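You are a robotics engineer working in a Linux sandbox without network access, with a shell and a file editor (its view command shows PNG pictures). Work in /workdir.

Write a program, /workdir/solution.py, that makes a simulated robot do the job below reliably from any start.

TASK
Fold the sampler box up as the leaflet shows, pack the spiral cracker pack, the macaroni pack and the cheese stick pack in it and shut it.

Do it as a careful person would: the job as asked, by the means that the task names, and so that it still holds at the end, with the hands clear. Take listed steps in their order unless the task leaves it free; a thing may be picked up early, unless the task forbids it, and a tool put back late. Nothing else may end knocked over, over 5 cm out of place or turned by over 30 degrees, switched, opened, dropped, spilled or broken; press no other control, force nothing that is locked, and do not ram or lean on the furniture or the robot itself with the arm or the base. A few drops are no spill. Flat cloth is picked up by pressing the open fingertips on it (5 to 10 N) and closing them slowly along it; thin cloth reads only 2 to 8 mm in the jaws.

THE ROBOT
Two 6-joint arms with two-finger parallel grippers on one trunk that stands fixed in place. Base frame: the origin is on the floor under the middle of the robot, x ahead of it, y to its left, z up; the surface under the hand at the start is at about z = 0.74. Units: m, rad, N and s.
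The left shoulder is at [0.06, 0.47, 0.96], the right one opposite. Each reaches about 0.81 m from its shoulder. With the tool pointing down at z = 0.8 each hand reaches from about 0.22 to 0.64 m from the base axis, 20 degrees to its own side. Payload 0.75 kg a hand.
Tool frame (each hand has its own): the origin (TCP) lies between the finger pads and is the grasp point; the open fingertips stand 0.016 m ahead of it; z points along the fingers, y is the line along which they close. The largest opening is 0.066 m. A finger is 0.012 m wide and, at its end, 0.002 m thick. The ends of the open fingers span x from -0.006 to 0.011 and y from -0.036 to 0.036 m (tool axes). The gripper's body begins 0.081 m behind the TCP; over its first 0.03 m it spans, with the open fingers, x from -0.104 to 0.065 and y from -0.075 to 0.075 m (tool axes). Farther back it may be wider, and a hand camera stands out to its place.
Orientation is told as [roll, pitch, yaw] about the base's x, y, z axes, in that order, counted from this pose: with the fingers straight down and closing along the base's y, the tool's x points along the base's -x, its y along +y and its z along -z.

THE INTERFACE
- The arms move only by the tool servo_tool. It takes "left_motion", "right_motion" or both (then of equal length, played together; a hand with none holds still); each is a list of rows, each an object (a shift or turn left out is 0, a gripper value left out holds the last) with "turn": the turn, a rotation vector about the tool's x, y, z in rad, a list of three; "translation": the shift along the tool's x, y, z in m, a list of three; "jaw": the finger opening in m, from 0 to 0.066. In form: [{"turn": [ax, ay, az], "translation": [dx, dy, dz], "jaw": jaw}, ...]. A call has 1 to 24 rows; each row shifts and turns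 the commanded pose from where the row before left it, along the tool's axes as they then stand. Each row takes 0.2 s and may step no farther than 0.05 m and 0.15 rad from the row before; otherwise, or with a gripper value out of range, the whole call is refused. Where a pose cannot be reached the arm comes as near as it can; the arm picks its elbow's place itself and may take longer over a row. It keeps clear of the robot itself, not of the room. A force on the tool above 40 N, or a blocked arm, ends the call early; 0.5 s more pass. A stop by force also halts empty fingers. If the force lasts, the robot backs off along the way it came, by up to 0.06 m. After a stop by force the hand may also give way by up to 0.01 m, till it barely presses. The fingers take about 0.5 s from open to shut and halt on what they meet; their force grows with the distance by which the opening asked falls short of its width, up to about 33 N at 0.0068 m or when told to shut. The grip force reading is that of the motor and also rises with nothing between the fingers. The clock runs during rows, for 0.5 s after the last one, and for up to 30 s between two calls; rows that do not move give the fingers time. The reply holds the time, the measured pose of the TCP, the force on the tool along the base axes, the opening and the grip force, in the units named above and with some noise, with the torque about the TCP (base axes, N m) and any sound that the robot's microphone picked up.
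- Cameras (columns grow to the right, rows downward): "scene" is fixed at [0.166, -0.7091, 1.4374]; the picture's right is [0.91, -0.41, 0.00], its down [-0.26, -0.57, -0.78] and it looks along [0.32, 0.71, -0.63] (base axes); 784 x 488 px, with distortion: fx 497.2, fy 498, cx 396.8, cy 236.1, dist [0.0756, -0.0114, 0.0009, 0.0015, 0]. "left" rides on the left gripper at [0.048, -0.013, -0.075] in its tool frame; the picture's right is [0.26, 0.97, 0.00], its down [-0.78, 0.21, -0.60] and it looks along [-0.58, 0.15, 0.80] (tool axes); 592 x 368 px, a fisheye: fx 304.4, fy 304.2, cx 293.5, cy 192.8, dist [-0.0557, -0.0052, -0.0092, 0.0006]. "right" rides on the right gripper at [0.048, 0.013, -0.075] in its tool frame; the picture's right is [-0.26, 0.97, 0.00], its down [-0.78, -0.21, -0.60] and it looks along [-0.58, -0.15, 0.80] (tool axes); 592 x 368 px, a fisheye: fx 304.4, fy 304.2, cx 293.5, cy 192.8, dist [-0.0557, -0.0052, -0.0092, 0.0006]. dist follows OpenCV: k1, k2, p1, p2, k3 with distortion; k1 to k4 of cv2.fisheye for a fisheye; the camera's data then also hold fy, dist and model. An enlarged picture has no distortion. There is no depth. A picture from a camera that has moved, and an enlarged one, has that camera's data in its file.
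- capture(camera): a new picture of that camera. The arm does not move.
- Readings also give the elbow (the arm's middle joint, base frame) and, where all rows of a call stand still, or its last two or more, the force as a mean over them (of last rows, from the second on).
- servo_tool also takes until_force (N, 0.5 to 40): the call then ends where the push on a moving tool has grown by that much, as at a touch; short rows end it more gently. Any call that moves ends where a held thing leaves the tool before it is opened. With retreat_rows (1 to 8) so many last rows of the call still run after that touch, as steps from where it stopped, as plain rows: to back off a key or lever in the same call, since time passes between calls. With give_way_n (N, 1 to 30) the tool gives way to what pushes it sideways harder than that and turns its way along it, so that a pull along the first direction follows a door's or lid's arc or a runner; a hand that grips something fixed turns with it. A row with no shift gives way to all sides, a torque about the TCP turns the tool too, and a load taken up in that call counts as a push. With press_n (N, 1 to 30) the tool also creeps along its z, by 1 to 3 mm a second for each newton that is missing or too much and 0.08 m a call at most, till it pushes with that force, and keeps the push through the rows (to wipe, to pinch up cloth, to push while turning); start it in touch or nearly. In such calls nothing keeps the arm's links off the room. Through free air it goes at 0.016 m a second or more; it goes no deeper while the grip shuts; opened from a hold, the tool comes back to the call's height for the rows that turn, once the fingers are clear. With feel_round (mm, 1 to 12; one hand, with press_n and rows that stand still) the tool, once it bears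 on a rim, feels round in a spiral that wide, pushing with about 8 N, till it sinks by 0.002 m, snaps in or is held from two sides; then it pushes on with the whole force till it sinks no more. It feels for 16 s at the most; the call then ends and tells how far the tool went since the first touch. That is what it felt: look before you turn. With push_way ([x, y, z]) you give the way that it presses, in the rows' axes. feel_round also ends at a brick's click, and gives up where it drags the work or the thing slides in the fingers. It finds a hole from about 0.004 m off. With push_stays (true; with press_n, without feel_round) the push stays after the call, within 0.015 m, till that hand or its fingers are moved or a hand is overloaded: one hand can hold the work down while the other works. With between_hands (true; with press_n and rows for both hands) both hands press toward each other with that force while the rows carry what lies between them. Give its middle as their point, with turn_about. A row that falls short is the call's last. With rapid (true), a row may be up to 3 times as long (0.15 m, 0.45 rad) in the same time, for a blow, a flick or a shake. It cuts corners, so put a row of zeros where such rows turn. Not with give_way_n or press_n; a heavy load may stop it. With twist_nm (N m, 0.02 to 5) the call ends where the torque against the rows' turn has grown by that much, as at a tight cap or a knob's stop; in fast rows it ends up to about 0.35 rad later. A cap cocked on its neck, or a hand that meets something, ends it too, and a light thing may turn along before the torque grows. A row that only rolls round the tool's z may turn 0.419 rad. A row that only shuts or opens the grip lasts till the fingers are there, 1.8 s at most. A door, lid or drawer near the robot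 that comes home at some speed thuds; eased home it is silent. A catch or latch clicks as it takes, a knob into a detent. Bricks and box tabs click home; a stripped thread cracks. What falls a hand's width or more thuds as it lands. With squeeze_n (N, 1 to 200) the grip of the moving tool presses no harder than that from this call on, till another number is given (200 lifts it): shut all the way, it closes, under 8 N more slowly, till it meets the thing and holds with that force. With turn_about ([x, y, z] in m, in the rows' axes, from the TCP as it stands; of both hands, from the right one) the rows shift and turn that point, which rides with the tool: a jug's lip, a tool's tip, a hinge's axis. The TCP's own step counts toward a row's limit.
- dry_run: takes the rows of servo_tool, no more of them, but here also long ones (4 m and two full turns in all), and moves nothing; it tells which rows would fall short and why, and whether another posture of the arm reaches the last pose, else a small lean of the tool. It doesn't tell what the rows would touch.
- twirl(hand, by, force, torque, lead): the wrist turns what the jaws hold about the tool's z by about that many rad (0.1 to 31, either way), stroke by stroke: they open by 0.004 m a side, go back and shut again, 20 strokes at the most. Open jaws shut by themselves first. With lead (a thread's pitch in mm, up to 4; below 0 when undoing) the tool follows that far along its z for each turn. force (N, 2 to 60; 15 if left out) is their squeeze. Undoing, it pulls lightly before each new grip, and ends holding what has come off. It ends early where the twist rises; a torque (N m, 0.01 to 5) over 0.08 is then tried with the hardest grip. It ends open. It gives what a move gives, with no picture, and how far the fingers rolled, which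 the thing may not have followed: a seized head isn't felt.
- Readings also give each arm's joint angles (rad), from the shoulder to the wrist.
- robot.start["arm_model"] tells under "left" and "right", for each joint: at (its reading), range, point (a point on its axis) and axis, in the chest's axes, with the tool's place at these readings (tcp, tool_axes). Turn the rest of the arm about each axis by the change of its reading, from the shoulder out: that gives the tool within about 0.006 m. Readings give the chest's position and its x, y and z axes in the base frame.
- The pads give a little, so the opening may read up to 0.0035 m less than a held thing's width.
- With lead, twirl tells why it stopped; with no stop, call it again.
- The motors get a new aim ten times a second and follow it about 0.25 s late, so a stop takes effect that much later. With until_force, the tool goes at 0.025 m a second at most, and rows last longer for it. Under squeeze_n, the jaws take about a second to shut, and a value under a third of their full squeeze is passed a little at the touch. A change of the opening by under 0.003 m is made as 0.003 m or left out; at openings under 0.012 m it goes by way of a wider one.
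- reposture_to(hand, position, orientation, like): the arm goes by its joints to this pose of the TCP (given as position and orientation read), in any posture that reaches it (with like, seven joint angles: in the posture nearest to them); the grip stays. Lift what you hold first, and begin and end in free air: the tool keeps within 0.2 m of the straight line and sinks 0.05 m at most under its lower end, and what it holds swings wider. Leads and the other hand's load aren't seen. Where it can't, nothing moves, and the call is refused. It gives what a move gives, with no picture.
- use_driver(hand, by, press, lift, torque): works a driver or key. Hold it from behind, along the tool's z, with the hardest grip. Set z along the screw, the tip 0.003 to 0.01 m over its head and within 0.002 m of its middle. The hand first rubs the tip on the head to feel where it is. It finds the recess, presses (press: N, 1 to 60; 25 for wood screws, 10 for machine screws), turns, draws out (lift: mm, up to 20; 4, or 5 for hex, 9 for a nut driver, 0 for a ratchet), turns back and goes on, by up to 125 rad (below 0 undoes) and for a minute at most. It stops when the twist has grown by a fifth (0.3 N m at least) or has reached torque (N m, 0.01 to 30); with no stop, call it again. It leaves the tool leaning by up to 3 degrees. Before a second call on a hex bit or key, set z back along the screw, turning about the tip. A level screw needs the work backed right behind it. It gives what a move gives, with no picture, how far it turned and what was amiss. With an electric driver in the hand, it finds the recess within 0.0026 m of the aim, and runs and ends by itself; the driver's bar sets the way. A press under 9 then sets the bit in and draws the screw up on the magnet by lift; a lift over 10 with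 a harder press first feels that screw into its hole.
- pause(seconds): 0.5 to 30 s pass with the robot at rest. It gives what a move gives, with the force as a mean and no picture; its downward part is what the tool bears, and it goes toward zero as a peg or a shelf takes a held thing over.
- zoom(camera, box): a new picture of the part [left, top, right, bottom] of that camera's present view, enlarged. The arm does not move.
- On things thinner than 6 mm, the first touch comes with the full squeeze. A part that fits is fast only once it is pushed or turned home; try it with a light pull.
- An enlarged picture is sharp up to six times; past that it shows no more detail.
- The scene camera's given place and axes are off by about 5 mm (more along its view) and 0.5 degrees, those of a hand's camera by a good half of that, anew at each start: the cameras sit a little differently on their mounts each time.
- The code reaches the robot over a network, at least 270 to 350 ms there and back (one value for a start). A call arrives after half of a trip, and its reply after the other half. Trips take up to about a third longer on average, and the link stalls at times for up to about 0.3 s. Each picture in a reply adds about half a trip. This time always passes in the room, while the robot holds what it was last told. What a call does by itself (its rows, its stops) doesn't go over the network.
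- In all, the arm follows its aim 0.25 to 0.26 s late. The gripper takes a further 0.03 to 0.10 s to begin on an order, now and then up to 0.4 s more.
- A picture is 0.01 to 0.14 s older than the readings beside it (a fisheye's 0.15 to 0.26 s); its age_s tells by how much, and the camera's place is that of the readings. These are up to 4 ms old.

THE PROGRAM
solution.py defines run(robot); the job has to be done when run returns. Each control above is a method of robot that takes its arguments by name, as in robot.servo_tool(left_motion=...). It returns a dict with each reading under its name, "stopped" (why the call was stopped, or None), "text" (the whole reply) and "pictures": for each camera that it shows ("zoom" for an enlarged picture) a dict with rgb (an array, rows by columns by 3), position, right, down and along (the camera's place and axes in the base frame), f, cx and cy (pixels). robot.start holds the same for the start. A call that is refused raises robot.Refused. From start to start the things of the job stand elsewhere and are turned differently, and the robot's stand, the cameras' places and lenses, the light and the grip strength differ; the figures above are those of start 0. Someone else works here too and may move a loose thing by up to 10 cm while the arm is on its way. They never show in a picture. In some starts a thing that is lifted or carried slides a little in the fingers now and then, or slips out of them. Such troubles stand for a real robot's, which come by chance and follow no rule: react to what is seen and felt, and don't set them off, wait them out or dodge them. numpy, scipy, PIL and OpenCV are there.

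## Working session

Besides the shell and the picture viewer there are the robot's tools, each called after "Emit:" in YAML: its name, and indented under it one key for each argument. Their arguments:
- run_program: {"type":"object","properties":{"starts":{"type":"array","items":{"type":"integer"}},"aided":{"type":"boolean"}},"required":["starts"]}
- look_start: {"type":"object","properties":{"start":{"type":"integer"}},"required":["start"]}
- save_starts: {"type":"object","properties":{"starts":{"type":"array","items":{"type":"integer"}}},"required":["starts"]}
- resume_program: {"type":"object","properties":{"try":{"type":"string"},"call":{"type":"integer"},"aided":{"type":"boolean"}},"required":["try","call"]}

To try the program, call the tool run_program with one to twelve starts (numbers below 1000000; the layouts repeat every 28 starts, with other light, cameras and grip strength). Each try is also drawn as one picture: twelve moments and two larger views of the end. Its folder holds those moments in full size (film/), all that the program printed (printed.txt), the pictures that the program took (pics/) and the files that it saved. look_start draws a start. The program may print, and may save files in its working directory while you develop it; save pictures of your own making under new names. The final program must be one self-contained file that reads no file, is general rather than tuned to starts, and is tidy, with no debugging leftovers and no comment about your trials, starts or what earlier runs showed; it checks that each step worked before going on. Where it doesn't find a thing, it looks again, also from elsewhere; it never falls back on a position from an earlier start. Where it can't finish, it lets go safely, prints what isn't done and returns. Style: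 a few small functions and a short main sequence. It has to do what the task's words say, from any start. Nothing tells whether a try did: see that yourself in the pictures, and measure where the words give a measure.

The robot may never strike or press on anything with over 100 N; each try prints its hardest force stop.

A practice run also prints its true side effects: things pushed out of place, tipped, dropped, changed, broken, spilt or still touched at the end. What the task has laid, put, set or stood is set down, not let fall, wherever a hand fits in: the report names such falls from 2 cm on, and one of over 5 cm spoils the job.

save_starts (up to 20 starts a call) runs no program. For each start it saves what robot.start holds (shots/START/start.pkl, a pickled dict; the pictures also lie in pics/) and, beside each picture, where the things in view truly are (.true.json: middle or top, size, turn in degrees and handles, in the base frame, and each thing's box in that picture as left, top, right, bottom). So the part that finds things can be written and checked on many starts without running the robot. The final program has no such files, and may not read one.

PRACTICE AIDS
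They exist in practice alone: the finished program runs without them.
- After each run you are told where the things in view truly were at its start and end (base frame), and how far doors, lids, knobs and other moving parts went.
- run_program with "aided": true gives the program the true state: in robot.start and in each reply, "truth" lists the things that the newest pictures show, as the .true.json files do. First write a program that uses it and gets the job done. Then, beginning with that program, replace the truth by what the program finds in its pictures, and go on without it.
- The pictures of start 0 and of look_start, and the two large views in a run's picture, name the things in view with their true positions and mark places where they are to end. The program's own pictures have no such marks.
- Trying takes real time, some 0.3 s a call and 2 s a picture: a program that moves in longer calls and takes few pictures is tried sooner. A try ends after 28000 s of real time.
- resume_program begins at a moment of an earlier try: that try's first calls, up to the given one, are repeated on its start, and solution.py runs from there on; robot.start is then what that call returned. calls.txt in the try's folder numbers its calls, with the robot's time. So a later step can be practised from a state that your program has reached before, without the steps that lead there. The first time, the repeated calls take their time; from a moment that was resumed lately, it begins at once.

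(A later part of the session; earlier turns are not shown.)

```bash
cd /workdir; cat src/3_vision.py
```

```text
# ---------------------------------------------------------------------------------------------- pictures

CARD = vec(0.27, -0.17)  # the card's chroma less the table's
WHITE = vec(0.1, 0.08)
ERROR_SPREAD = np.repeat([0.06, 0.004, 0.01, 0.003, 0.002, 0.005], [6, 3, 2, 1, 3, 3])


def chroma(rgb):
    """Log red and blue over green, which shading leaves unchanged."""
    rgb = rgb.astype(np.float32) + 1
    return np.log(rgb[..., [0, 2]] / rgb[..., 1:2])


def table_colour(rgb):
    """The table's chroma and brightness, from a picture that shows both table and card."""
    rgb = cv2.blur(rgb, (5, 5))
    rgb = rgb[(rgb[..., 1] > 70) & (rgb.max(2) < 245)]
    tints = chroma(rgb)
    counts, reds, blues = np.histogram2d(*tints.T, bins=100, range=[[-0.4, 0.6], [-0.8, 0.2]])
    counts = cv2.GaussianBlur(counts, (0, 0), 1.5)
    pairs = counts[:-27, 17:] * np.sqrt(counts[27:, :-17])
    i, j = np.unravel_index(pairs.argmax(), pairs.shape)
    distance = norm(tints - vec(reds[i], blues[j + 17]) - 0.005, axis=1)
    return np.median(np.c_[tints, rgb[:, 1]][distance < max(0.04, distance.min() + 0.01)], 0)


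def sample(image, pixels):
    flat = pixels.reshape(-1, 2).astype(np.float32)
    rows = np.resize(flat, (len(flat) // 1000 + 1, 1000, 2))
    return cv2.remap(image, rows, None, cv2.INTER_LINEAR).ravel()[:len(flat)].reshape(pixels.shape[:-1])


def shrunk(mask, pixels):
    """A mask shrunk or, for a negative number, grown by that many pixels."""
    return (cv2.erode if pixels > 0 else cv2.dilate)(mask, np.ones((2 * abs(pixels) + 1,) * 2, np.uint8))


class View:
    """A new picture from an arm's camera or, with no arm, from the scene camera."""

    def __init__(self, rig, arm=None):
        name = arm.name if arm else 'scene'
        self.lens = rig.robot.capture(camera=name)['pictures'][name]
        self.arm, self.rgb = arm, self.lens['rgb']
        self.given = rigid(self.lens['position'], np.transpose([self.lens[k] for k in ('right', 'down', 'along')]))
        if arm:
            self.q, self.mount = arm.q, inv(arm.reading) @ self.given
        self.pose = self.camera(arm.errors if arm else np.zeros(6))
        self.paint(rig.colours[name] if name in rig.colours else table_colour(self.rgb))

    def camera(self, errors):
        if self.arm is None:
            return nudge(self.given, errors)
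        return self.arm.forward(self.q, errors)[0] @ nudge(self.mount, errors[12:])

    def paint(self, colour):
        """Work out where the picture shows card, table and other lit things."""
        smooth, green = cv2.blur(self.rgb, (3, 3)), self.rgb[..., 1].astype(np.float32)
        tint, share = chroma(smooth) - colour[:2], CARD / (CARD @ CARD)
        along, across = tint @ share, np.abs(tint @ unit(vec(-CARD[1], CARD[0])))
        self.colour, self.tint, self.bright = colour, tint, smooth[..., 1] / colour[2]
        self.card = ((np.abs(along - 1.15) < 0.5) & (across < 0.1) & (self.bright > 0.25)).astype(np.float32)
        self.table = ((np.abs(along) < 0.3) & (across < 0.08) & (self.bright > 0.35)).astype(np.float32)
        self.white = (norm(tint - WHITE, axis=2) < 0.15) & (self.bright > 0.8)
        count, parts = cv2.connectedComponents(np.uint8(shrunk(np.maximum(self.table, self.white), 1)))
        open_table = np.bincount(parts[shrunk(self.table, 4) > 0], minlength=count) > 200
        self.backdrop = shrunk(np.float32(open_table[parts]), -1)  # the table and the leaflet, but no label or logo
        self.green = cv2.GaussianBlur(green, (0, 0), 0.7)
        self.brown = cv2.GaussianBlur(((chroma(self.rgb) - colour[:2]) @ share * green).astype(np.float32), (0, 0), 0.7)

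    def project(self, points, pose=None):
        pose, k = self.pose if pose is None else pose, self.lens['dist']
        x, y, z = np.moveaxis(apply(inv(pose), points), -1, 0)
        r = np.hypot(x, y) + 1e-12
        if self.lens['model'] == 'fisheye':
            angle = np.minimum(np.arctan2(r, z), 1.4)
            scale = angle * np.polyval([k[3], k[2], k[1], k[0], 1], angle ** 2) / r
            x, y = x * scale, y * scale
        else:
            x, y = x / np.maximum(z, r / 2), y / np.maximum(z, r / 2)
            r2 = x * x + y * y
            scale = np.polyval([k[4], k[1], k[0], 1], r2)
            x, y = (x * scale + 2 * k[2] * x * y + k[3] * (r2 + 2 * x * x),
                    y * scale + 2 * k[3] * x * y + k[2] * (r2 + 2 * y * y))
        return np.stack([self.lens['f'] * x + self.lens['cx'], self.lens['fy'] * y + self.lens['cy']], -1)

    def millimetre(self, points):
        """How many pixels a millimetre takes up at each of these points."""
        return self.lens['f'] * 0.001 / norm(points - self.pose[:3, 3], axis=1, keepdims=True)

    def at(self, image, points):
        return sample(image, self.project(points))

    def shadow(self, place, angles, names):
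        """Where the picture would show these panels."""
        mask = np.zeros(self.green.shape, np.uint8)
        for name in names:
            for face in (0, 3):
                pixels = self.project(apply(panel_pose(place, angles, name), RIMS[name][0] + face * Z))
                cv2.fillPoly(mask, [np.round(pixels * 16).astype(np.int32)], 1, shift=4)
        return mask.astype(np.float32)

    def contour(self, place, angles, names):
        """Those points of these panels' rims that have no card behind them, with their tangents and panels."""
        behind, points, tangents, owners = self.shadow(place, angles, PANELS), [], [], []
        for name in names:
            T, (flat, normals, clear) = panel_pose(place, angles, name), RIMS[name]
            eye = apply(inv(T), self.pose[:3, 3])
            cut_shows = ((eye - flat) * normals).sum(1, keepdims=True) > 0
            P = apply(T, flat + Z * (1.5 + np.sign(eye[2] - 1.5) * (1.5 - 2 * cut_shows)))
            N = normals @ T[:3, :3].T * 1000
            along = np.cross(T[:3, 2] * 1000, N)
            pixels, outward, _ = self.edge_frames(P, along, N)
            free = sum(sample(behind, pixels + outward * (2 + self.millimetre(P) * d)) for d in (3, 6)) == 0
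            keep = clear & free & ((pixels > 12) & (pixels + 12 < self.green.shape[::-1])).all(1)
            points += list(P[keep])
            tangents += list(np.c_[along, N][keep])
            owners += [name] * keep.sum()
        return np.reshape(points, (-1, 3)), np.reshape(tangents, (-1, 6)), np.array(owners)

    def edge_frames(self, points, tangents, normals):
        """Edge points in the picture, with unit vectors across (outward) and along the edge."""
        pixels = self.project(points)
        along = self.project(points + tangents * 1e-3) - pixels
        along /= norm(along, axis=1)[:, None] + 1e-9
        across = along[:, ::-1] * (1, -1)
        outward = self.project(points + normals * 1e-3) - pixels
        return pixels, across * np.sign((across * outward).sum(1))[:, None], along

    def edges(self, points, directions, reach):
        """Where card ends near each point: the pixels, their outward normals, and which were found."""
        pixels, outward, along = self.edge_frames(points, directions[:, :3], directions[:, 3:])
        offsets = np.arange(-reach - 8, reach + 8.1, 0.5)
        lines = pixels[:, None] + outward[:, None] * offsets[:, None]
        brown = sum(sample(self.brown, lines + along[:, None] * k) for k in (-1, 0, 1)) / 3
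        green = sample(self.green, lines)
        share, i = brown / np.maximum(green, 30), np.arange(16, len(offsets) - 16)
        card = (np.abs(share[:, i - 6] - 1.05) < 0.4) & (np.abs(share[:, i - 12] - 1.05) < 0.4) & (green[:, i - 8] > 35)
        table = (share[:, i + 12] < 0.45) & (np.maximum(green[:, i + 12], green[:, i + 16]) > 0.62 * green[:, i - 8])
        drop = brown[:, i - 2] - brown[:, i + 2]
        score = drop * (card & table) * (1 - 0.3 * np.abs(offsets[i]) / reach)
        n, best = np.arange(len(points)), np.clip(score.argmax(1), 1, len(i) - 2)
        before, peak, after = (drop[n, best + k] for k in (-1, 0, 1))
        offset = offsets[i][best] + 0.5 * np.clip((before - after) / (2 * (before - 2 * peak + after) - 1e-6), -1, 1)
        return pixels + outward * offset[:, None], outward, score[n, best] > 0.2 * green[n, i[best] - 8] + 1


def jacobian(function, x, step=1e-5):
    value = function(x)
    return value, np.column_stack([(function(x + e * step) - value) / step for e in np.eye(len(x))])


def robust_fit(misses, x, prior, reach, noise):
    """Least squares with outliers: the parameters, the data's information on them, and the misses that are left."""
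    for turn in range(5):
        miss, J = jacobian(misses, x)
        scale = max(0.4, reach * 0.7 ** turn)
        weight = 1 / (max(scale, noise) * (1 + (miss / scale) ** 2)) ** 2
        information = J.T @ (J * weight[:, None])
        x = x - np.linalg.solve(information + np.diag(prior ** -2), J.T @ (weight * miss) + x / prior ** 2)
    return x, information, misses(x)


def best_run(scores):
    """The sum, start and end of the stretch of scores that has the greatest sum."""
    total = np.r_[0, np.cumsum(scores)]
    end = np.argmax(total - np.minimum.accumulate(total))
    start = np.argmin(total[:end + 1])
    return total[end] - total[start], start, end - 1


def measure_table(rig, views):
    """Find the table's near edge and its ends, and the foot of the leaflet that stands on it."""
    xs, ys = np.arange(0.1, 0.95, 0.002), np.arange(-0.8, 0.8, 0.004)
    cells = grid(xs, ys, [TABLE])[:, :, 0]
    table = sum(view.at(view.table, cells) for view in views)
    near = np.convolve(np.minimum(table.sum(1), 40) - 20, np.ones(220), 'valid').argmax()
    right = np.convolve(np.minimum(table[near:near + 220], 2).sum(0), np.ones(325), 'valid').argmax()
    rig.edge, rig.ends = xs[near], (ys[right], ys[right + 324])
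    top = np.minimum(1, table + sum(view.at(view.card, cells) for view in views))
    _, right, left, foot = max(best_run(top[i - 4] - top[i + 4] - 0.4) + (i,) for i in range(near + 150, near + 200))
    rig.leaflet = xs[foot], ys[right], ys[left]


def rough_place(views, place, angles, reach, turns):
    """The place, within reach of a given one and at one of these turns, at which the box best covers the card."""
    size, eye, best = 0.004, views[0].pose[:3, 3], []
    steps = np.arange(-int(reach / size) - 95, int(reach / size) + 96) * size
    cells = grid(place[0] + steps, place[1] + steps, [TABLE + 0.003])[:, :, 0]
    votes = sum(view.at(view.card - view.backdrop, cells) for view in views)
    for yaw in place[2] + radians(turns):
        shape = np.zeros((191, 191), np.float32)
        for name in PANELS:
            rays = apply(panel_pose((*place[:2], yaw), angles, name), RIMS[name][0]) - eye
            outline = (eye + rays * (TABLE - eye[2]) / np.minimum(rays[:, 2:], -0.03))[:, :2] - place[:2]
            cv2.fillPoly(shape, [np.round((outline[:, ::-1] / size + 95) * 16).astype(np.int32)], 1, shift=4)
        match = cv2.matchTemplate(votes, 2 * shape - shrunk(shape, -8), cv2.TM_CCORR)
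        best.append((match.max(), *cells[95:-95, 95:-95].reshape(-1, 3)[match.argmax(), :2], yaw))
    return vec(*max(best)[1:])


def fit_camera(rig, view, reaches, spread=(0.02, 0.1)):
    """The camera's pose in the flat blank's frame, as its outline gives it, and that pose's weight; or None."""
    for reach in reaches:
        points, directions, _ = view.contour(rig.place, rig.angles, PANELS)
        if len(points) < 25:
            return None
        pixels, outward, found = view.edges(points, directions, reach)
        if found.sum() < 25:
            return None
        misses = lambda x: ((view.project(points, nudge(view.pose, x)) - pixels) * outward).sum(1)[found]
        step, information, left = robust_fit(misses, np.zeros(6), np.repeat(spread, 3), reach / 5, 0.4)
        view.pose = nudge(view.pose, step)
    if (np.abs(left) < 0.8).sum() < max(25, 0.6 * len(left)):
        return None
    R = np.kron(np.eye(2), rig.box[:3, :3])
    scatter = inv(information / 3 + np.diag(np.repeat(spread, 3) ** -2) / 100) + np.diag(np.repeat([2e-4, 1e-3], 3) ** 2)
    return inv(rig.box) @ view.pose, R.T @ inv(scatter) @ R


def adjust(rig, fits):
    """Find the arms' errors and the blank's place that best explain the fitted camera poses; return the misfits."""
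    slots = {rig.left: np.arange(18), rig.right: np.arange(18, 36), None: np.arange(36, 42)}
    prior = np.diag(np.r_[ERROR_SPREAD, ERROR_SPREAD, [0.007] * 6, [1e3] * 3] ** -2)
    x, misfits = np.r_[rig.left.errors, rig.right.errors, np.zeros(6), rig.place], {}
    for turn in range(6):
        H, gradient = prior.copy(), prior @ x
        for view, (pose, weight) in fits.items():
            used = np.r_[slots[view.arm], 42:45]
            miss, J = jacobian(lambda y: gap(inv(lying(y[-3:])) @ view.camera(y[:-3]), pose), x[used], 1e-6)
            misfits[view] = miss @ weight @ miss
            weight = weight / (1 + misfits[view] / (20 * 10 ** max(0, 3 - turn)))
            H[np.ix_(used, used)] += J.T @ weight @ J
            gradient[used] += J.T @ weight @ miss
        x = x - np.linalg.solve(H, gradient)
    rig.left.errors, rig.right.errors, rig.place = x[:18], x[18:36], x[42:]
    for view in fits:
        view.pose = view.camera(x[slots[view.arm]])
    return misfits


def search_angles(views, place, angles, doubts):
    """The crease angles, within their doubts, at which the box best covers the card that the views show."""
    found = dict(angles)
    for name in [name for name in CREASES if doubts[name] > 5] * 2:
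        moving = [panel for panel in PANELS if name in chain(panel)]
        still = set(PANELS).difference(moving)
        votes = [(view.card - view.backdrop) * (1 - view.shadow(place, found, still)) for view in views]

        def score(angle):
            shadows = [view.shadow(place, {**found, name: angle}, moving) for view in views]
            return sum(map(np.vdot, votes, shadows)) - 3 * abs(angle - angles[name])

        tried = np.arange(-48 if 'ear' in name else 0, 115, 3)
        found[name] = max(tried[np.abs(tried - angles[name]) < 3 * doubts[name]], key=score)
    return found


def fit_outline(views, place, angles, names, prior):
    """Fit the place and the creases to the rims of these panels.

    Returns both, the doubts that remain on them, and the number of rim points that lie on edges.
    """
    x = np.zeros(len(prior))
    for reach in (12, 6, 3, 3):
        edges, start = [], x
        for view in views:
            points, directions, owners = view.contour(place, angles, names)
            if len(points):
                size = view.millimetre(points)
                pixels, outward, found = view.edges(points, directions, round(reach * np.median(size)) + 1)
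                motions = point_motions(place, angles, points[found], owners[found])
                edges.append((view, points[found], motions, pixels[found], (outward / size)[found]))
        if sum(len(edge[1]) for edge in edges) < 15:
            return place, angles, prior, 0

        def misses(x):
            return np.concatenate([((view.project(points + motions @ (x - start)) - pixels) * outward).sum(1)
                                   for view, points, motions, pixels, outward in edges])

        x, information, left = robust_fit(misses, start, prior, 0.7 * reach, 0.8)
        place = place + (x - start)[:3]
        angles = {name: angles[name] + turn for name, turn in zip(CREASES, (x - start)[3:])}
    doubts = np.sqrt(np.diag(inv(information + np.diag(prior ** -2))))
    return place, angles, doubts, (np.abs(left) < 1).sum()


def contradiction(views, place, angles):
    """The share of the box's visible outline that has card outside it or the backdrop inside it."""
    wrong = seen = 0
    for view in views:
        shadow = view.shadow(place, angles, PANELS)
        inside, outside = shrunk(shadow, 4) - shrunk(shadow, 9), shrunk(shadow, -9) - shrunk(shadow, -4)
        wrong += np.vdot(inside, view.backdrop) + np.vdot(outside, shrunk(view.card, 3))
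        seen += np.vdot(inside + outside, view.backdrop + view.card) / 2
    return wrong / max(seen, 1)


def fit_from(rig, views, place, spread):
    """Fit the box from a first guess at its place: a score, the place, the angles, and the doubts on both."""
    prior = np.r_[spread, spread, 6 * spread, np.clip([rig.doubts[name] for name in CREASES], 1, 6)]
    sure = [name for name in PANELS if all(rig.doubts.get(crease, 0) <= 5 for crease in chain(name))]
    place = fit_outline(views, place, rig.angles, sure, prior)[0]
    angles = search_angles(views, place, rig.angles, rig.doubts)
    place, angles, doubts, matches = fit_outline(views, place, angles, PANELS, prior)
    wrong = contradiction(views, place, angles)
    DEBUG.append((matches, wrong, place, angles, doubts))
    return matches * (0.12 - wrong) if matches >= 20 else 0, place, angles, doubts


def fit_box(rig, views, guesses, spread):
    """Update the box's place and creases.  Returns the doubt that remains on the place, or None if they don't fit."""
    DEBUG.clear()
    score, place, angles, doubts = max((fit_from(rig, views, guess, spread) for guess in guesses), key=lambda fit: fit[0])
    if score <= 0:
        return None
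    rig.place = place
    for name, doubt in zip(CREASES, doubts[3:]):
        if rig.doubts[name]:
            rig.angles[name], rig.doubts[name] = angles[name], max(doubt, 1.5)
    return max(doubts[:3] * (1, 1, 0.15))


DEBUG = []


def point_motions(place, angles, points, owners):
    """How points on the panels move with the box's x, y and yaw and with each crease's angle."""
    motions = [np.tile(U, (len(points), 1)), np.tile(V, (len(points), 1)), np.cross(Z, points - lying(place)[:3, 3])]
    for name in CREASES:
        (_, point, axis, _), T = PANELS[name], panel_pose(place, angles, name)
        turned = np.cross(T[:3, :3] @ vec(*axis, 0) * 1000, points - apply(T, vec(*point, 1.5))) * radians(1)
        motions.append(turned * np.array([name in chain(owner) for owner in owners])[:, None])
    return np.stack(motions, -1)


def label_templates(size):
    """Templates, in cells of that many millimetres, for a label's band, its white patch and its surroundings."""
    u, v = np.meshgrid(np.arange(-18, 19, size), np.arange(-51, 52, size), indexing='ij')
    band, patch = np.abs(v) < 24, (np.abs(u) < 16.5) & (np.abs(v - 12.5) < 8.5)
    near = np.abs(v) < 33
    share = lambda mask: mask.astype(np.float32) / mask.sum()
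    return share(band & ~patch) - share(patch | near & ~band) / 2, share(patch) - share(near & ~patch) / 2, share(~band)


def fit_pack(rig, view, name):
    """The pose of a pack, by the label on its top, or None if the view does not show it."""
    colour, slack, brightest = LABELS[name]
    band = (norm(view.tint - colour, axis=2) < slack) & (0.12 < view.bright) & (view.bright < brightest)
    masks = np.float32([band, view.white, (norm(view.tint, axis=2) > 0.8) & ~band])
    eye = view.pose[:3, 3]
    place = (*eye[:2], 0)
    for size, reach, turns in ((3, 300, np.arange(0, 360, 10)), (1, 60, np.arange(-9, 10, 1.5))):
        cells, best = grid(*[np.arange(-reach, reach + 1, size) / 1000] * 2, [0])[:, :, 0], []
        for yaw in place[2] + radians(turns):
            points = apply(lying((*place[:2], yaw), 0.028), cells)
            pixels = view.project(points)
            coloured, white, foreign = (cv2.filter2D(sample(mask, pixels), -1, template, borderType=0).clip(0)
                                        for mask, template in zip(masks, label_templates(size)))
            steep = norm(points - eye, axis=2) < 1.6 * (eye[2] - TABLE - 0.028)
            on_table = (np.abs(points[..., :2] - (rig.edge + 0.22, np.mean(rig.ends))) < (0.22, 0.64)).all(-1)
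            score = (np.sqrt(coloured * white) - 3 * foreign) * (steep & on_table)
            best.append((score.max(), *points.reshape(-1, 3)[score.argmax(), :2], yaw))
        score, *place = max(best)
    DEBUG[:] = score, lying(place)
    return lying(place) if score > 0.56 else None
```

```bash
cd /workdir; cat src/4_moves.py
```

```text
# ---------------------------------------------------------------------------------------------- looking

def viewpoint(arm, eye, target, roll):
    """The hand pose that has its camera at eye, with target in sight just beyond the fingertips."""
    gaze = axes(unit(vec(-0.44, 0.11 * arm.side, 0.9)), vec(0.26 * arm.side, 0.97, 0))
    R = axes(unit(target - eye), spin(roll) @ V) @ gaze.T
    return rigid(eye + R @ vec(-0.048, 0.013 * arm.side, 0.075 + TIP), R)


def look(arm, eye, target):
    """A view of target from eye or, where the arm does not get there, from nearer its own side."""
    lift(arm)
    things = arm.rig.things()
    for share in (0, 0.15, 0.3, 0.5):
        spot = eye + share * (vec(0.33, 0.4 * arm.side, 1.05) - eye)
        poses = [viewpoint(arm, spot, target, roll) for roll in range(-180, 180, 30)]
        postures = [(arm.at_ease(T, 0.025, things=things), T) for T in poses]
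        options = [(np.abs(q - arm.aim).max(), T) for q, T in postures if q is not None]
        if options:
            arm.travel(min(options, key=lambda option: option[0])[1], None if arm.loaded else 66)
            break
    return View(arm.rig, arm)


def inspect(arm, eye=(0, 0, 250), target=(0, -30, 0)):
    """Look at the box, also from elsewhere, till its place is known."""
    rig, views, guess = arm.rig, [], arm.rig.place
    for aside in ((0, 0, 0), (-90, 40 * arm.side, 20), (60, 90 * arm.side, 0), (-40, -60 * arm.side, 60)):
        view = look(arm, *apply(lying(guess), np.array([vec(*eye) + aside, target]) / 1000))
        guess = rough_place([view], rig.place, rig.angles, 0.13, np.arange(-30, 31, 5))
        guess = rough_place([view], guess, rig.angles, 0.04, np.arange(-6, 7, 2))
        doubt = fit_box(rig, views + [view], (rig.place, guess), 0.01)
        if doubt is None:
            views = []
        elif doubt < 0.0016:
            return
        else:
            views, guess = views + [view], rig.place
    rig.expect({name: rig.angles[name] for name in CREASES if rig.doubts[name] and name != 'wall top'})
    raise Trouble('the box cannot be made out')


def locate(arm):
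    """Follow the box's small shifts from where the hand is, or else from above."""
    rig, believed, here, jaw = arm.rig, arm.rig.place, arm.tip(arm.aim), arm.width
    if fit_box(rig, [View(rig, arm)], [rig.place], 0.0025) is None:
        inspect(arm)
        arm.travel(moved(here, max(0, 70 - 1000 * (here[2, 3] - TABLE))), None if arm.loaded else np.clip(jaw, 0, 66))
    require(np.abs((rig.place - believed) * (1, 1, 0.2)).max() < 0.012, 'the box has moved')


def check(arm, name, low, high, eye, target):
    """See that a crease has come to rest between low and high."""
    inspect(arm, eye, target)
    require(low <= arm.rig.angles[name] <= high, f'the {name} stands at {arm.rig.angles[name]:.0f} degrees')


def calibration_poses(arm):
    """Eight views of the blank from postures that differ as much as they can."""
    rig, random, found = arm.rig, np.random.default_rng(0), []
    for _ in range(1500):
        target = apply(rig.box, random.uniform((-0.03, -0.05, 0), (0.03, 0.08, 0)) - 0.12 * V * (arm.side < 0))
        eye = target + random.uniform((-0.2, -0.05, 0.17), (0.08, 0.25, 0.27)) * (1, arm.side, 1)
        T = viewpoint(arm, eye, target, random.uniform(-100, 100))
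        q = arm.at_ease(T, 0.035) if T[2, 2] < -0.45 and T[2, 3] > TABLE + 0.075 else None
        if q is not None and abs(q[3]) < 1.3 and len(found) < 100:
            found.append((q * (2, 2, 1.5, 1.5, 1.5, 0.6), T))
        if len(found) == 100:
            break
    require(len(found) >= 8, 'the blank lies out of reach')
    chosen = [max(found, key=lambda option: option[1][2, 3])]
    while len(chosen) < 8:
        chosen.append(max(found, key=lambda option: min(norm(option[0] - q) for q, _ in chosen)))
    return [T for _, T in chosen]


def survey(rig):
    """Find the blank and the table, and calibrate both arms and their cameras on the blank's outline."""
    rig.left.errors, rig.right.errors = np.zeros((2, 18))
    views = [View(rig), View(rig, rig.left), View(rig, rig.right)]
    rig.play({arm: arm.plan([parked(arm)]) for arm in rig.arms})
    views.append(View(rig))
    rig.place = rough_place(views, vec(0.42, 0.05, 0), rig.angles, 0.32, np.arange(-60, 61, 3))
    measure_table(rig, views)
    rig.leaflet = rig.edge + 0.335, -1, 1
    fits = {}

    def add(view, *reaches):
        fit = fit_camera(rig, view, reaches)
        if fit:
            fits[view] = fit
            adjust(rig, fits)

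    for view in views[::3]:
        add(view, 10, 6, 4, 3)
    for arm in rig.arms:
        for T in calibration_poses(arm):
            if arm.posture(T) is not None:
                arm.travel(T, 66)
                add(View(rig, arm), 40, 25, 15, 8, 4, 3)
        park(arm)
    fits = {view: fit for view in fits for fit in [fit_camera(rig, view, (4, 3, 2), (0.003, 0.015))] if fit}
    misfits = adjust(rig, fits)
    for arm in rig.arms:
        good = [view for view in fits if view.arm is arm and misfits[view] < 40]
        require(len(good) >= 6, f'the {arm.name} camera does not see the blank where the other views do')
        rig.colours[arm.name] = np.median([view.colour for view in good], 0)
    measure_table(rig, [view for view in fits if view.arm] + [View(rig, arm) for arm in rig.arms])


def find_pack(rig, name):
    """Look where a pack was last seen, then all over the table."""
    spots = [vec(rig.edge + x, y * side, TABLE) for y in (0.35, 0.12, 0.55) for x in (0.24, 0.1) for side in (1, -1)]
    if name in rig.packs:
        last = rig.packs[name][:3, 3]
        spots = [last] + sorted(spots, key=lambda spot: norm(spot - last))
    for spot in spots:
        arm = rig.left if spot[1] > 0 else rig.right
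        park(arm.other)
        view = look(arm, spot + vec(-0.05, 0, 0.28), spot)
        found = {pack: fit_pack(rig, view, pack) for pack in LABELS}
        rig.packs.update({pack: T for pack, T in found.items() if T is not None})
        if found[name] is not None:
            return
    raise Trouble(f'the {name} cannot be found')


# ---------------------------------------------------------------------------------------------- handling

def parked(arm):
    return rigid(vec(0.3, 0.42 * arm.side, 1.0), DOWN)


def lift(arm):
    """Stop pushing and rise above the walls."""
    here, arm.holds = arm.tip(), None
    if here[2, 3] < TABLE + 0.08:
        arm.go([here, moved(here, 95 - 1000 * (here[2, 3] - TABLE))])


def park(arm):
    if norm(gap(arm.tip(), parked(arm))[:3]) > 0.05:
        lift(arm)
        arm.travel(parked(arm))


def bear(arm, T, force):
    """Press down at T with about that force; return the push that it takes."""
    push = force - 9
    arm.go([T, (T, None, push)])
    for _ in range(3):
        require(gap(T, arm.tip())[2] < 0.011, 'the fingers find nothing to press on')
        if force - arm.force[2] < 2.5:
            break
        push += min(force - arm.force[2], 8)
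        arm.go([(T, None, push)])
    return push


def press(arm, T, force):
    arm.go([moved(T, 7)])
    arm.settle(2)
    bear(arm, T, force)


def hold(arm, v, slant, jaw=44, z=3.5, force=24):
    """Pin the box to the table with the open fingertips, at v on its centre line."""
    if arm.holds != v:
        spot = lambda: arm.rig.pose((0, v, z), lean(0, slant * arm.side), -U * arm.side)
        lift(arm)
        park(arm.other)
        arm.travel(moved(spot(), 70), jaw)
        locate(arm)
        press(arm, spot(), force)
        arm.holds = v


def close_on(arm, way, squeeze, name, widths=(1, 5)):
    """Shut the jaws along a way, wait till they have stopped, and see that they hold something that wide."""
    arm.go(way, squeeze_n=squeeze)
    for _ in range(3):
        if arm.grip < 2 or arm.width > widths[1]:
            arm.rig.pause(0.6)
    require(widths[0] < arm.width < widths[1], f'the fingers missed the {name}')


def drag_spot(arm, ends):
    """A hand pose in the box's frame, on a panel that still lies flat, that is in reach at both ends of a drag."""
    rig = arm.rig
    if rig.packed:
        rows = [-110] if arm.side > 0 else [-250]
    else:
        rows = (-200, -160, -250) if arm.side < 0 else (160, 110, 40) if rig.angles['front wall'] < 10 else [-10]
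    for roll, v, u in grid((0, 40, -40), rows, (0, 50, -50)).reshape(-1, 3):
        grip = rigid(vec(u, v, 3.5) / 1000, spin(roll) @ axes(lean(0, 15 * arm.side), -U * arm.side))
        if all((T @ grip)[0, 3] > rig.edge + 0.02 and arm.at_ease(moved(T @ grip, z), 0.02, 0) is not None
               for T in ends for z in (0, 70)):
            return grip
    raise Trouble('the box lies out of reach')


def drag(rig, goal):
    """Slide the box to the place goal under a fingertip of each hand."""
    for arm in rig.arms:
        park(arm)
    grips = {arm: drag_spot(arm, (rig.box, lying(goal))) for arm in rig.arms}
    for arm in rig.arms:
        arm.travel(moved(rig.box @ grips[arm], 70), 66)
    locate(rig.right)
    spots = {arm: (rig.box @ grip, lying(goal) @ grip) for arm, grip in grips.items()}
    rig.play({arm: arm.plan([(moved(start, z), 0) for z in (70, 60, 40, 20, 7, 0)] + [(start, 0, 10)])
              for arm, (start, _) in spots.items()}, squeeze_n=200)
    plans = {}
    for arm, (start, end) in spots.items():
        push = np.clip(21 - 0.65 * arm.force[2], 5, 12) * (0.55 * unit(gap(end, start)[:3] + 1e-6) - Z)
        plans[arm] = arm.plan([(start, None, push * Z)] + [(end, None, push)] * 3, 10)
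    rig.play(plans)
    rig.play({arm: arm.plan([arm.tip(), moved(arm.tip(), 90)]) for arm in rig.arms})
    rig.place = goal
    park(rig.right)
    inspect(rig.left)


def bring_box(rig, nearest=0.372, farthest=0.41, inset=0.04, toward=0, slack=1):
    """See that the box lies square before the robot, its middle between these x and inset from the table's edge.

    Where the edge keeps it far out, it also goes toward the left or right hand, whichever has to reach across.
    """
    nearest = max(nearest, rig.edge + inset)
    farthest = max(farthest, nearest + 0.02)
    middle = (nearest + farthest) / 2
    goal = vec(middle, WORK_Y + toward * max(0, middle - 0.4), 0)
    for _ in range(5):
        if (np.abs(rig.place - goal) < slack * vec(farthest - middle, 0.012, radians(3))).all():
            return
        clear_way(rig, goal)
        drag(rig, goal)
    raise Trouble('the box does not slide into place')


def make_room(rig, end, toward):
    """Bring the box to where a hand fits beside its far or near edge, with table under the fingers."""
    if end == 'far':
        farthest = min(0.393, rig.leaflet[0] - 0.175)
        bring_box(rig, min(0.372, farthest - 0.02), farthest, toward=1.5)
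    else:
        bring_box(rig, 0.38, inset=0.088, toward=toward)


class Crease:
    """The moves by which one hand raises a flat panel.  Points are (outward from the hinge, up)."""

    def __init__(self, arm, name, hinge, outward, length, y, slant=0):
        self.arm, self.rig, self.name, self.length = arm, arm.rig, name, length
        self.hinge, self.outward, self.upright = vec(*hinge, 0), outward, axes(lean(0, slant * arm.side), y)

    def outer(self, point, tilt=0, jaw=66):
        """The hand pose with the outer fingertip at point, tilted toward the hinge."""
        R = rotation(np.cross(self.outward, Z) * radians(tilt))
        middle = self.hinge + self.outward * point[0] + Z * point[1] - R @ self.outward * jaw / 2
        return self.rig.box @ rigid(middle / 1000, R @ self.upright)

    def inner(self, point, tilt, jaw):
        return self.outer(vec(*point) + jaw * polar(tilt), tilt, jaw)

    def edge(self, angle, inset=0):
        """A point on the panel's underside, inset from its free edge."""
        return vec(0, 1.5) + polar(angle) * (self.length - inset) + polar(angle - 90) * 1.5

    def force(self, angle, newtons):
        along, up = polar(angle) * newtons
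        return self.rig.box[:3, :3] @ (self.outward * along + Z * up)

    def felt_angle(self):
        T = inv(self.rig.box) @ self.arm.tip()
        finger = 1000 * T[:3, 3] + T[:3, 1] * np.sign(T[:3, 1] @ self.outward) * self.arm.width / 2 - self.hinge
        return np.degrees(np.arctan2(finger[2] - 1.5, finger @ self.outward)) + 1.5

    def pinch(self, top, tilt, inset):
        """Pin the card behind the crease, close the other finger on the panel's edge and roll the edge up."""
        arm, span = self.arm, self.length + inset - 1
        wide = min(66, span + 9)
        at = lambda tilt, jaw, z=0: self.inner((-inset, 3.5 + z), tilt, jaw)
        arm.go([(at(tilt, wide, 20), wide), at(tilt, wide, 7)])
        arm.settle()
        push = bear(arm, at(tilt, wide), 28)
        arm.go([(at(tilt, span + slack), 0, push) for slack in (5, 2, 0, 0, 0)], squeeze_n=12)
        arm.go([(at(t, span - t / 10), 0, push) for t in (0, 3, 6, 10, 15, *range(20, top - 2, 6), top)])
        held, here, wide = arm.width > span - 15 and arm.grip > 2, arm.tip(), min(66, arm.width + 9)
        aside = here[:3, 1] * np.sign(here[:3, 1] @ self.rig.box[:3, :3] @ self.outward) * (wide - arm.width) / 2
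        arm.go([(here, 0, arm.push / 2), (moved(here, 0, aside), wide, 2),
                *[(moved(here, z, aside), wide) for z in (2, 4, 12)], (moved(here, 20, aside), 66)])
        return held

    def break_in(self, tops, inset):
        """Pinch the panel up twice, so that a finger fits under its edge."""
        good = 0
        for tilt in (-2.3, -2.3, -1.5, -3, -2, -1, -2.3):
            good += self.pinch(tops[good], tilt, inset)
            self.rig.expect({self.name: 10 * good}, 5)
            locate(self.arm)
            if good == 2:
                return
        raise Trouble(f'the {self.name} slips out of the pinch')

    def stand_up(self, tops=(24, 30), inset=8):
        """Lead the panel's edge along its arc with the outer finger till it stands upright."""
        arm = self.arm
        arm.travel(self.inner((-7, 70), 0, 66), 66)
        locate(arm)
        if self.rig.angles[self.name] < 28:
            self.break_in(tops, inset)
        start = min(self.rig.angles[self.name], 50)
        under = self.edge(start)[1] - 4 if start < 28 else 14
        arc = [t for t in (*np.arange(start + 4, 55, 5), 60, 70, 80, 90) if t > start]
        self.rig.expect({self.name: 50})
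        arm.go([self.outer((self.length + 7, 40), 10), self.outer((self.length + 6, 9))])
        arm.settle()
        arm.go([self.outer((self.length + 2, 4.5))] +
               [(self.outer(self.edge(t) - (0, np.interp(t, (55, 80), (under, 16)))), 66, self.force(180, 2 + 2 * (t < 65)))
                for t in (start, start, *arc)])

    def pushing(self, angle, newtons=0):
        return self.outer(self.edge(angle, 13), -4), 66, self.force(angle + 90, newtons)

    def ease_back(self, top):
        self.arm.go([self.pushing(t) for t in np.linspace(top, 95, 4)] +
                    [self.outer(self.edge(80)), self.outer(self.edge(80) + (0, 30))])

    def take_as_handle(self, pose, squeeze):
        """Close the jaws on the upright panel, with the outer finger staying at pose(jaw)."""
        close_on(self.arm, [(pose(jaw), jaw) for jaw in (55, 44, 33, 22, 11, 3, 0, 0, 0)], squeeze, self.name)
```

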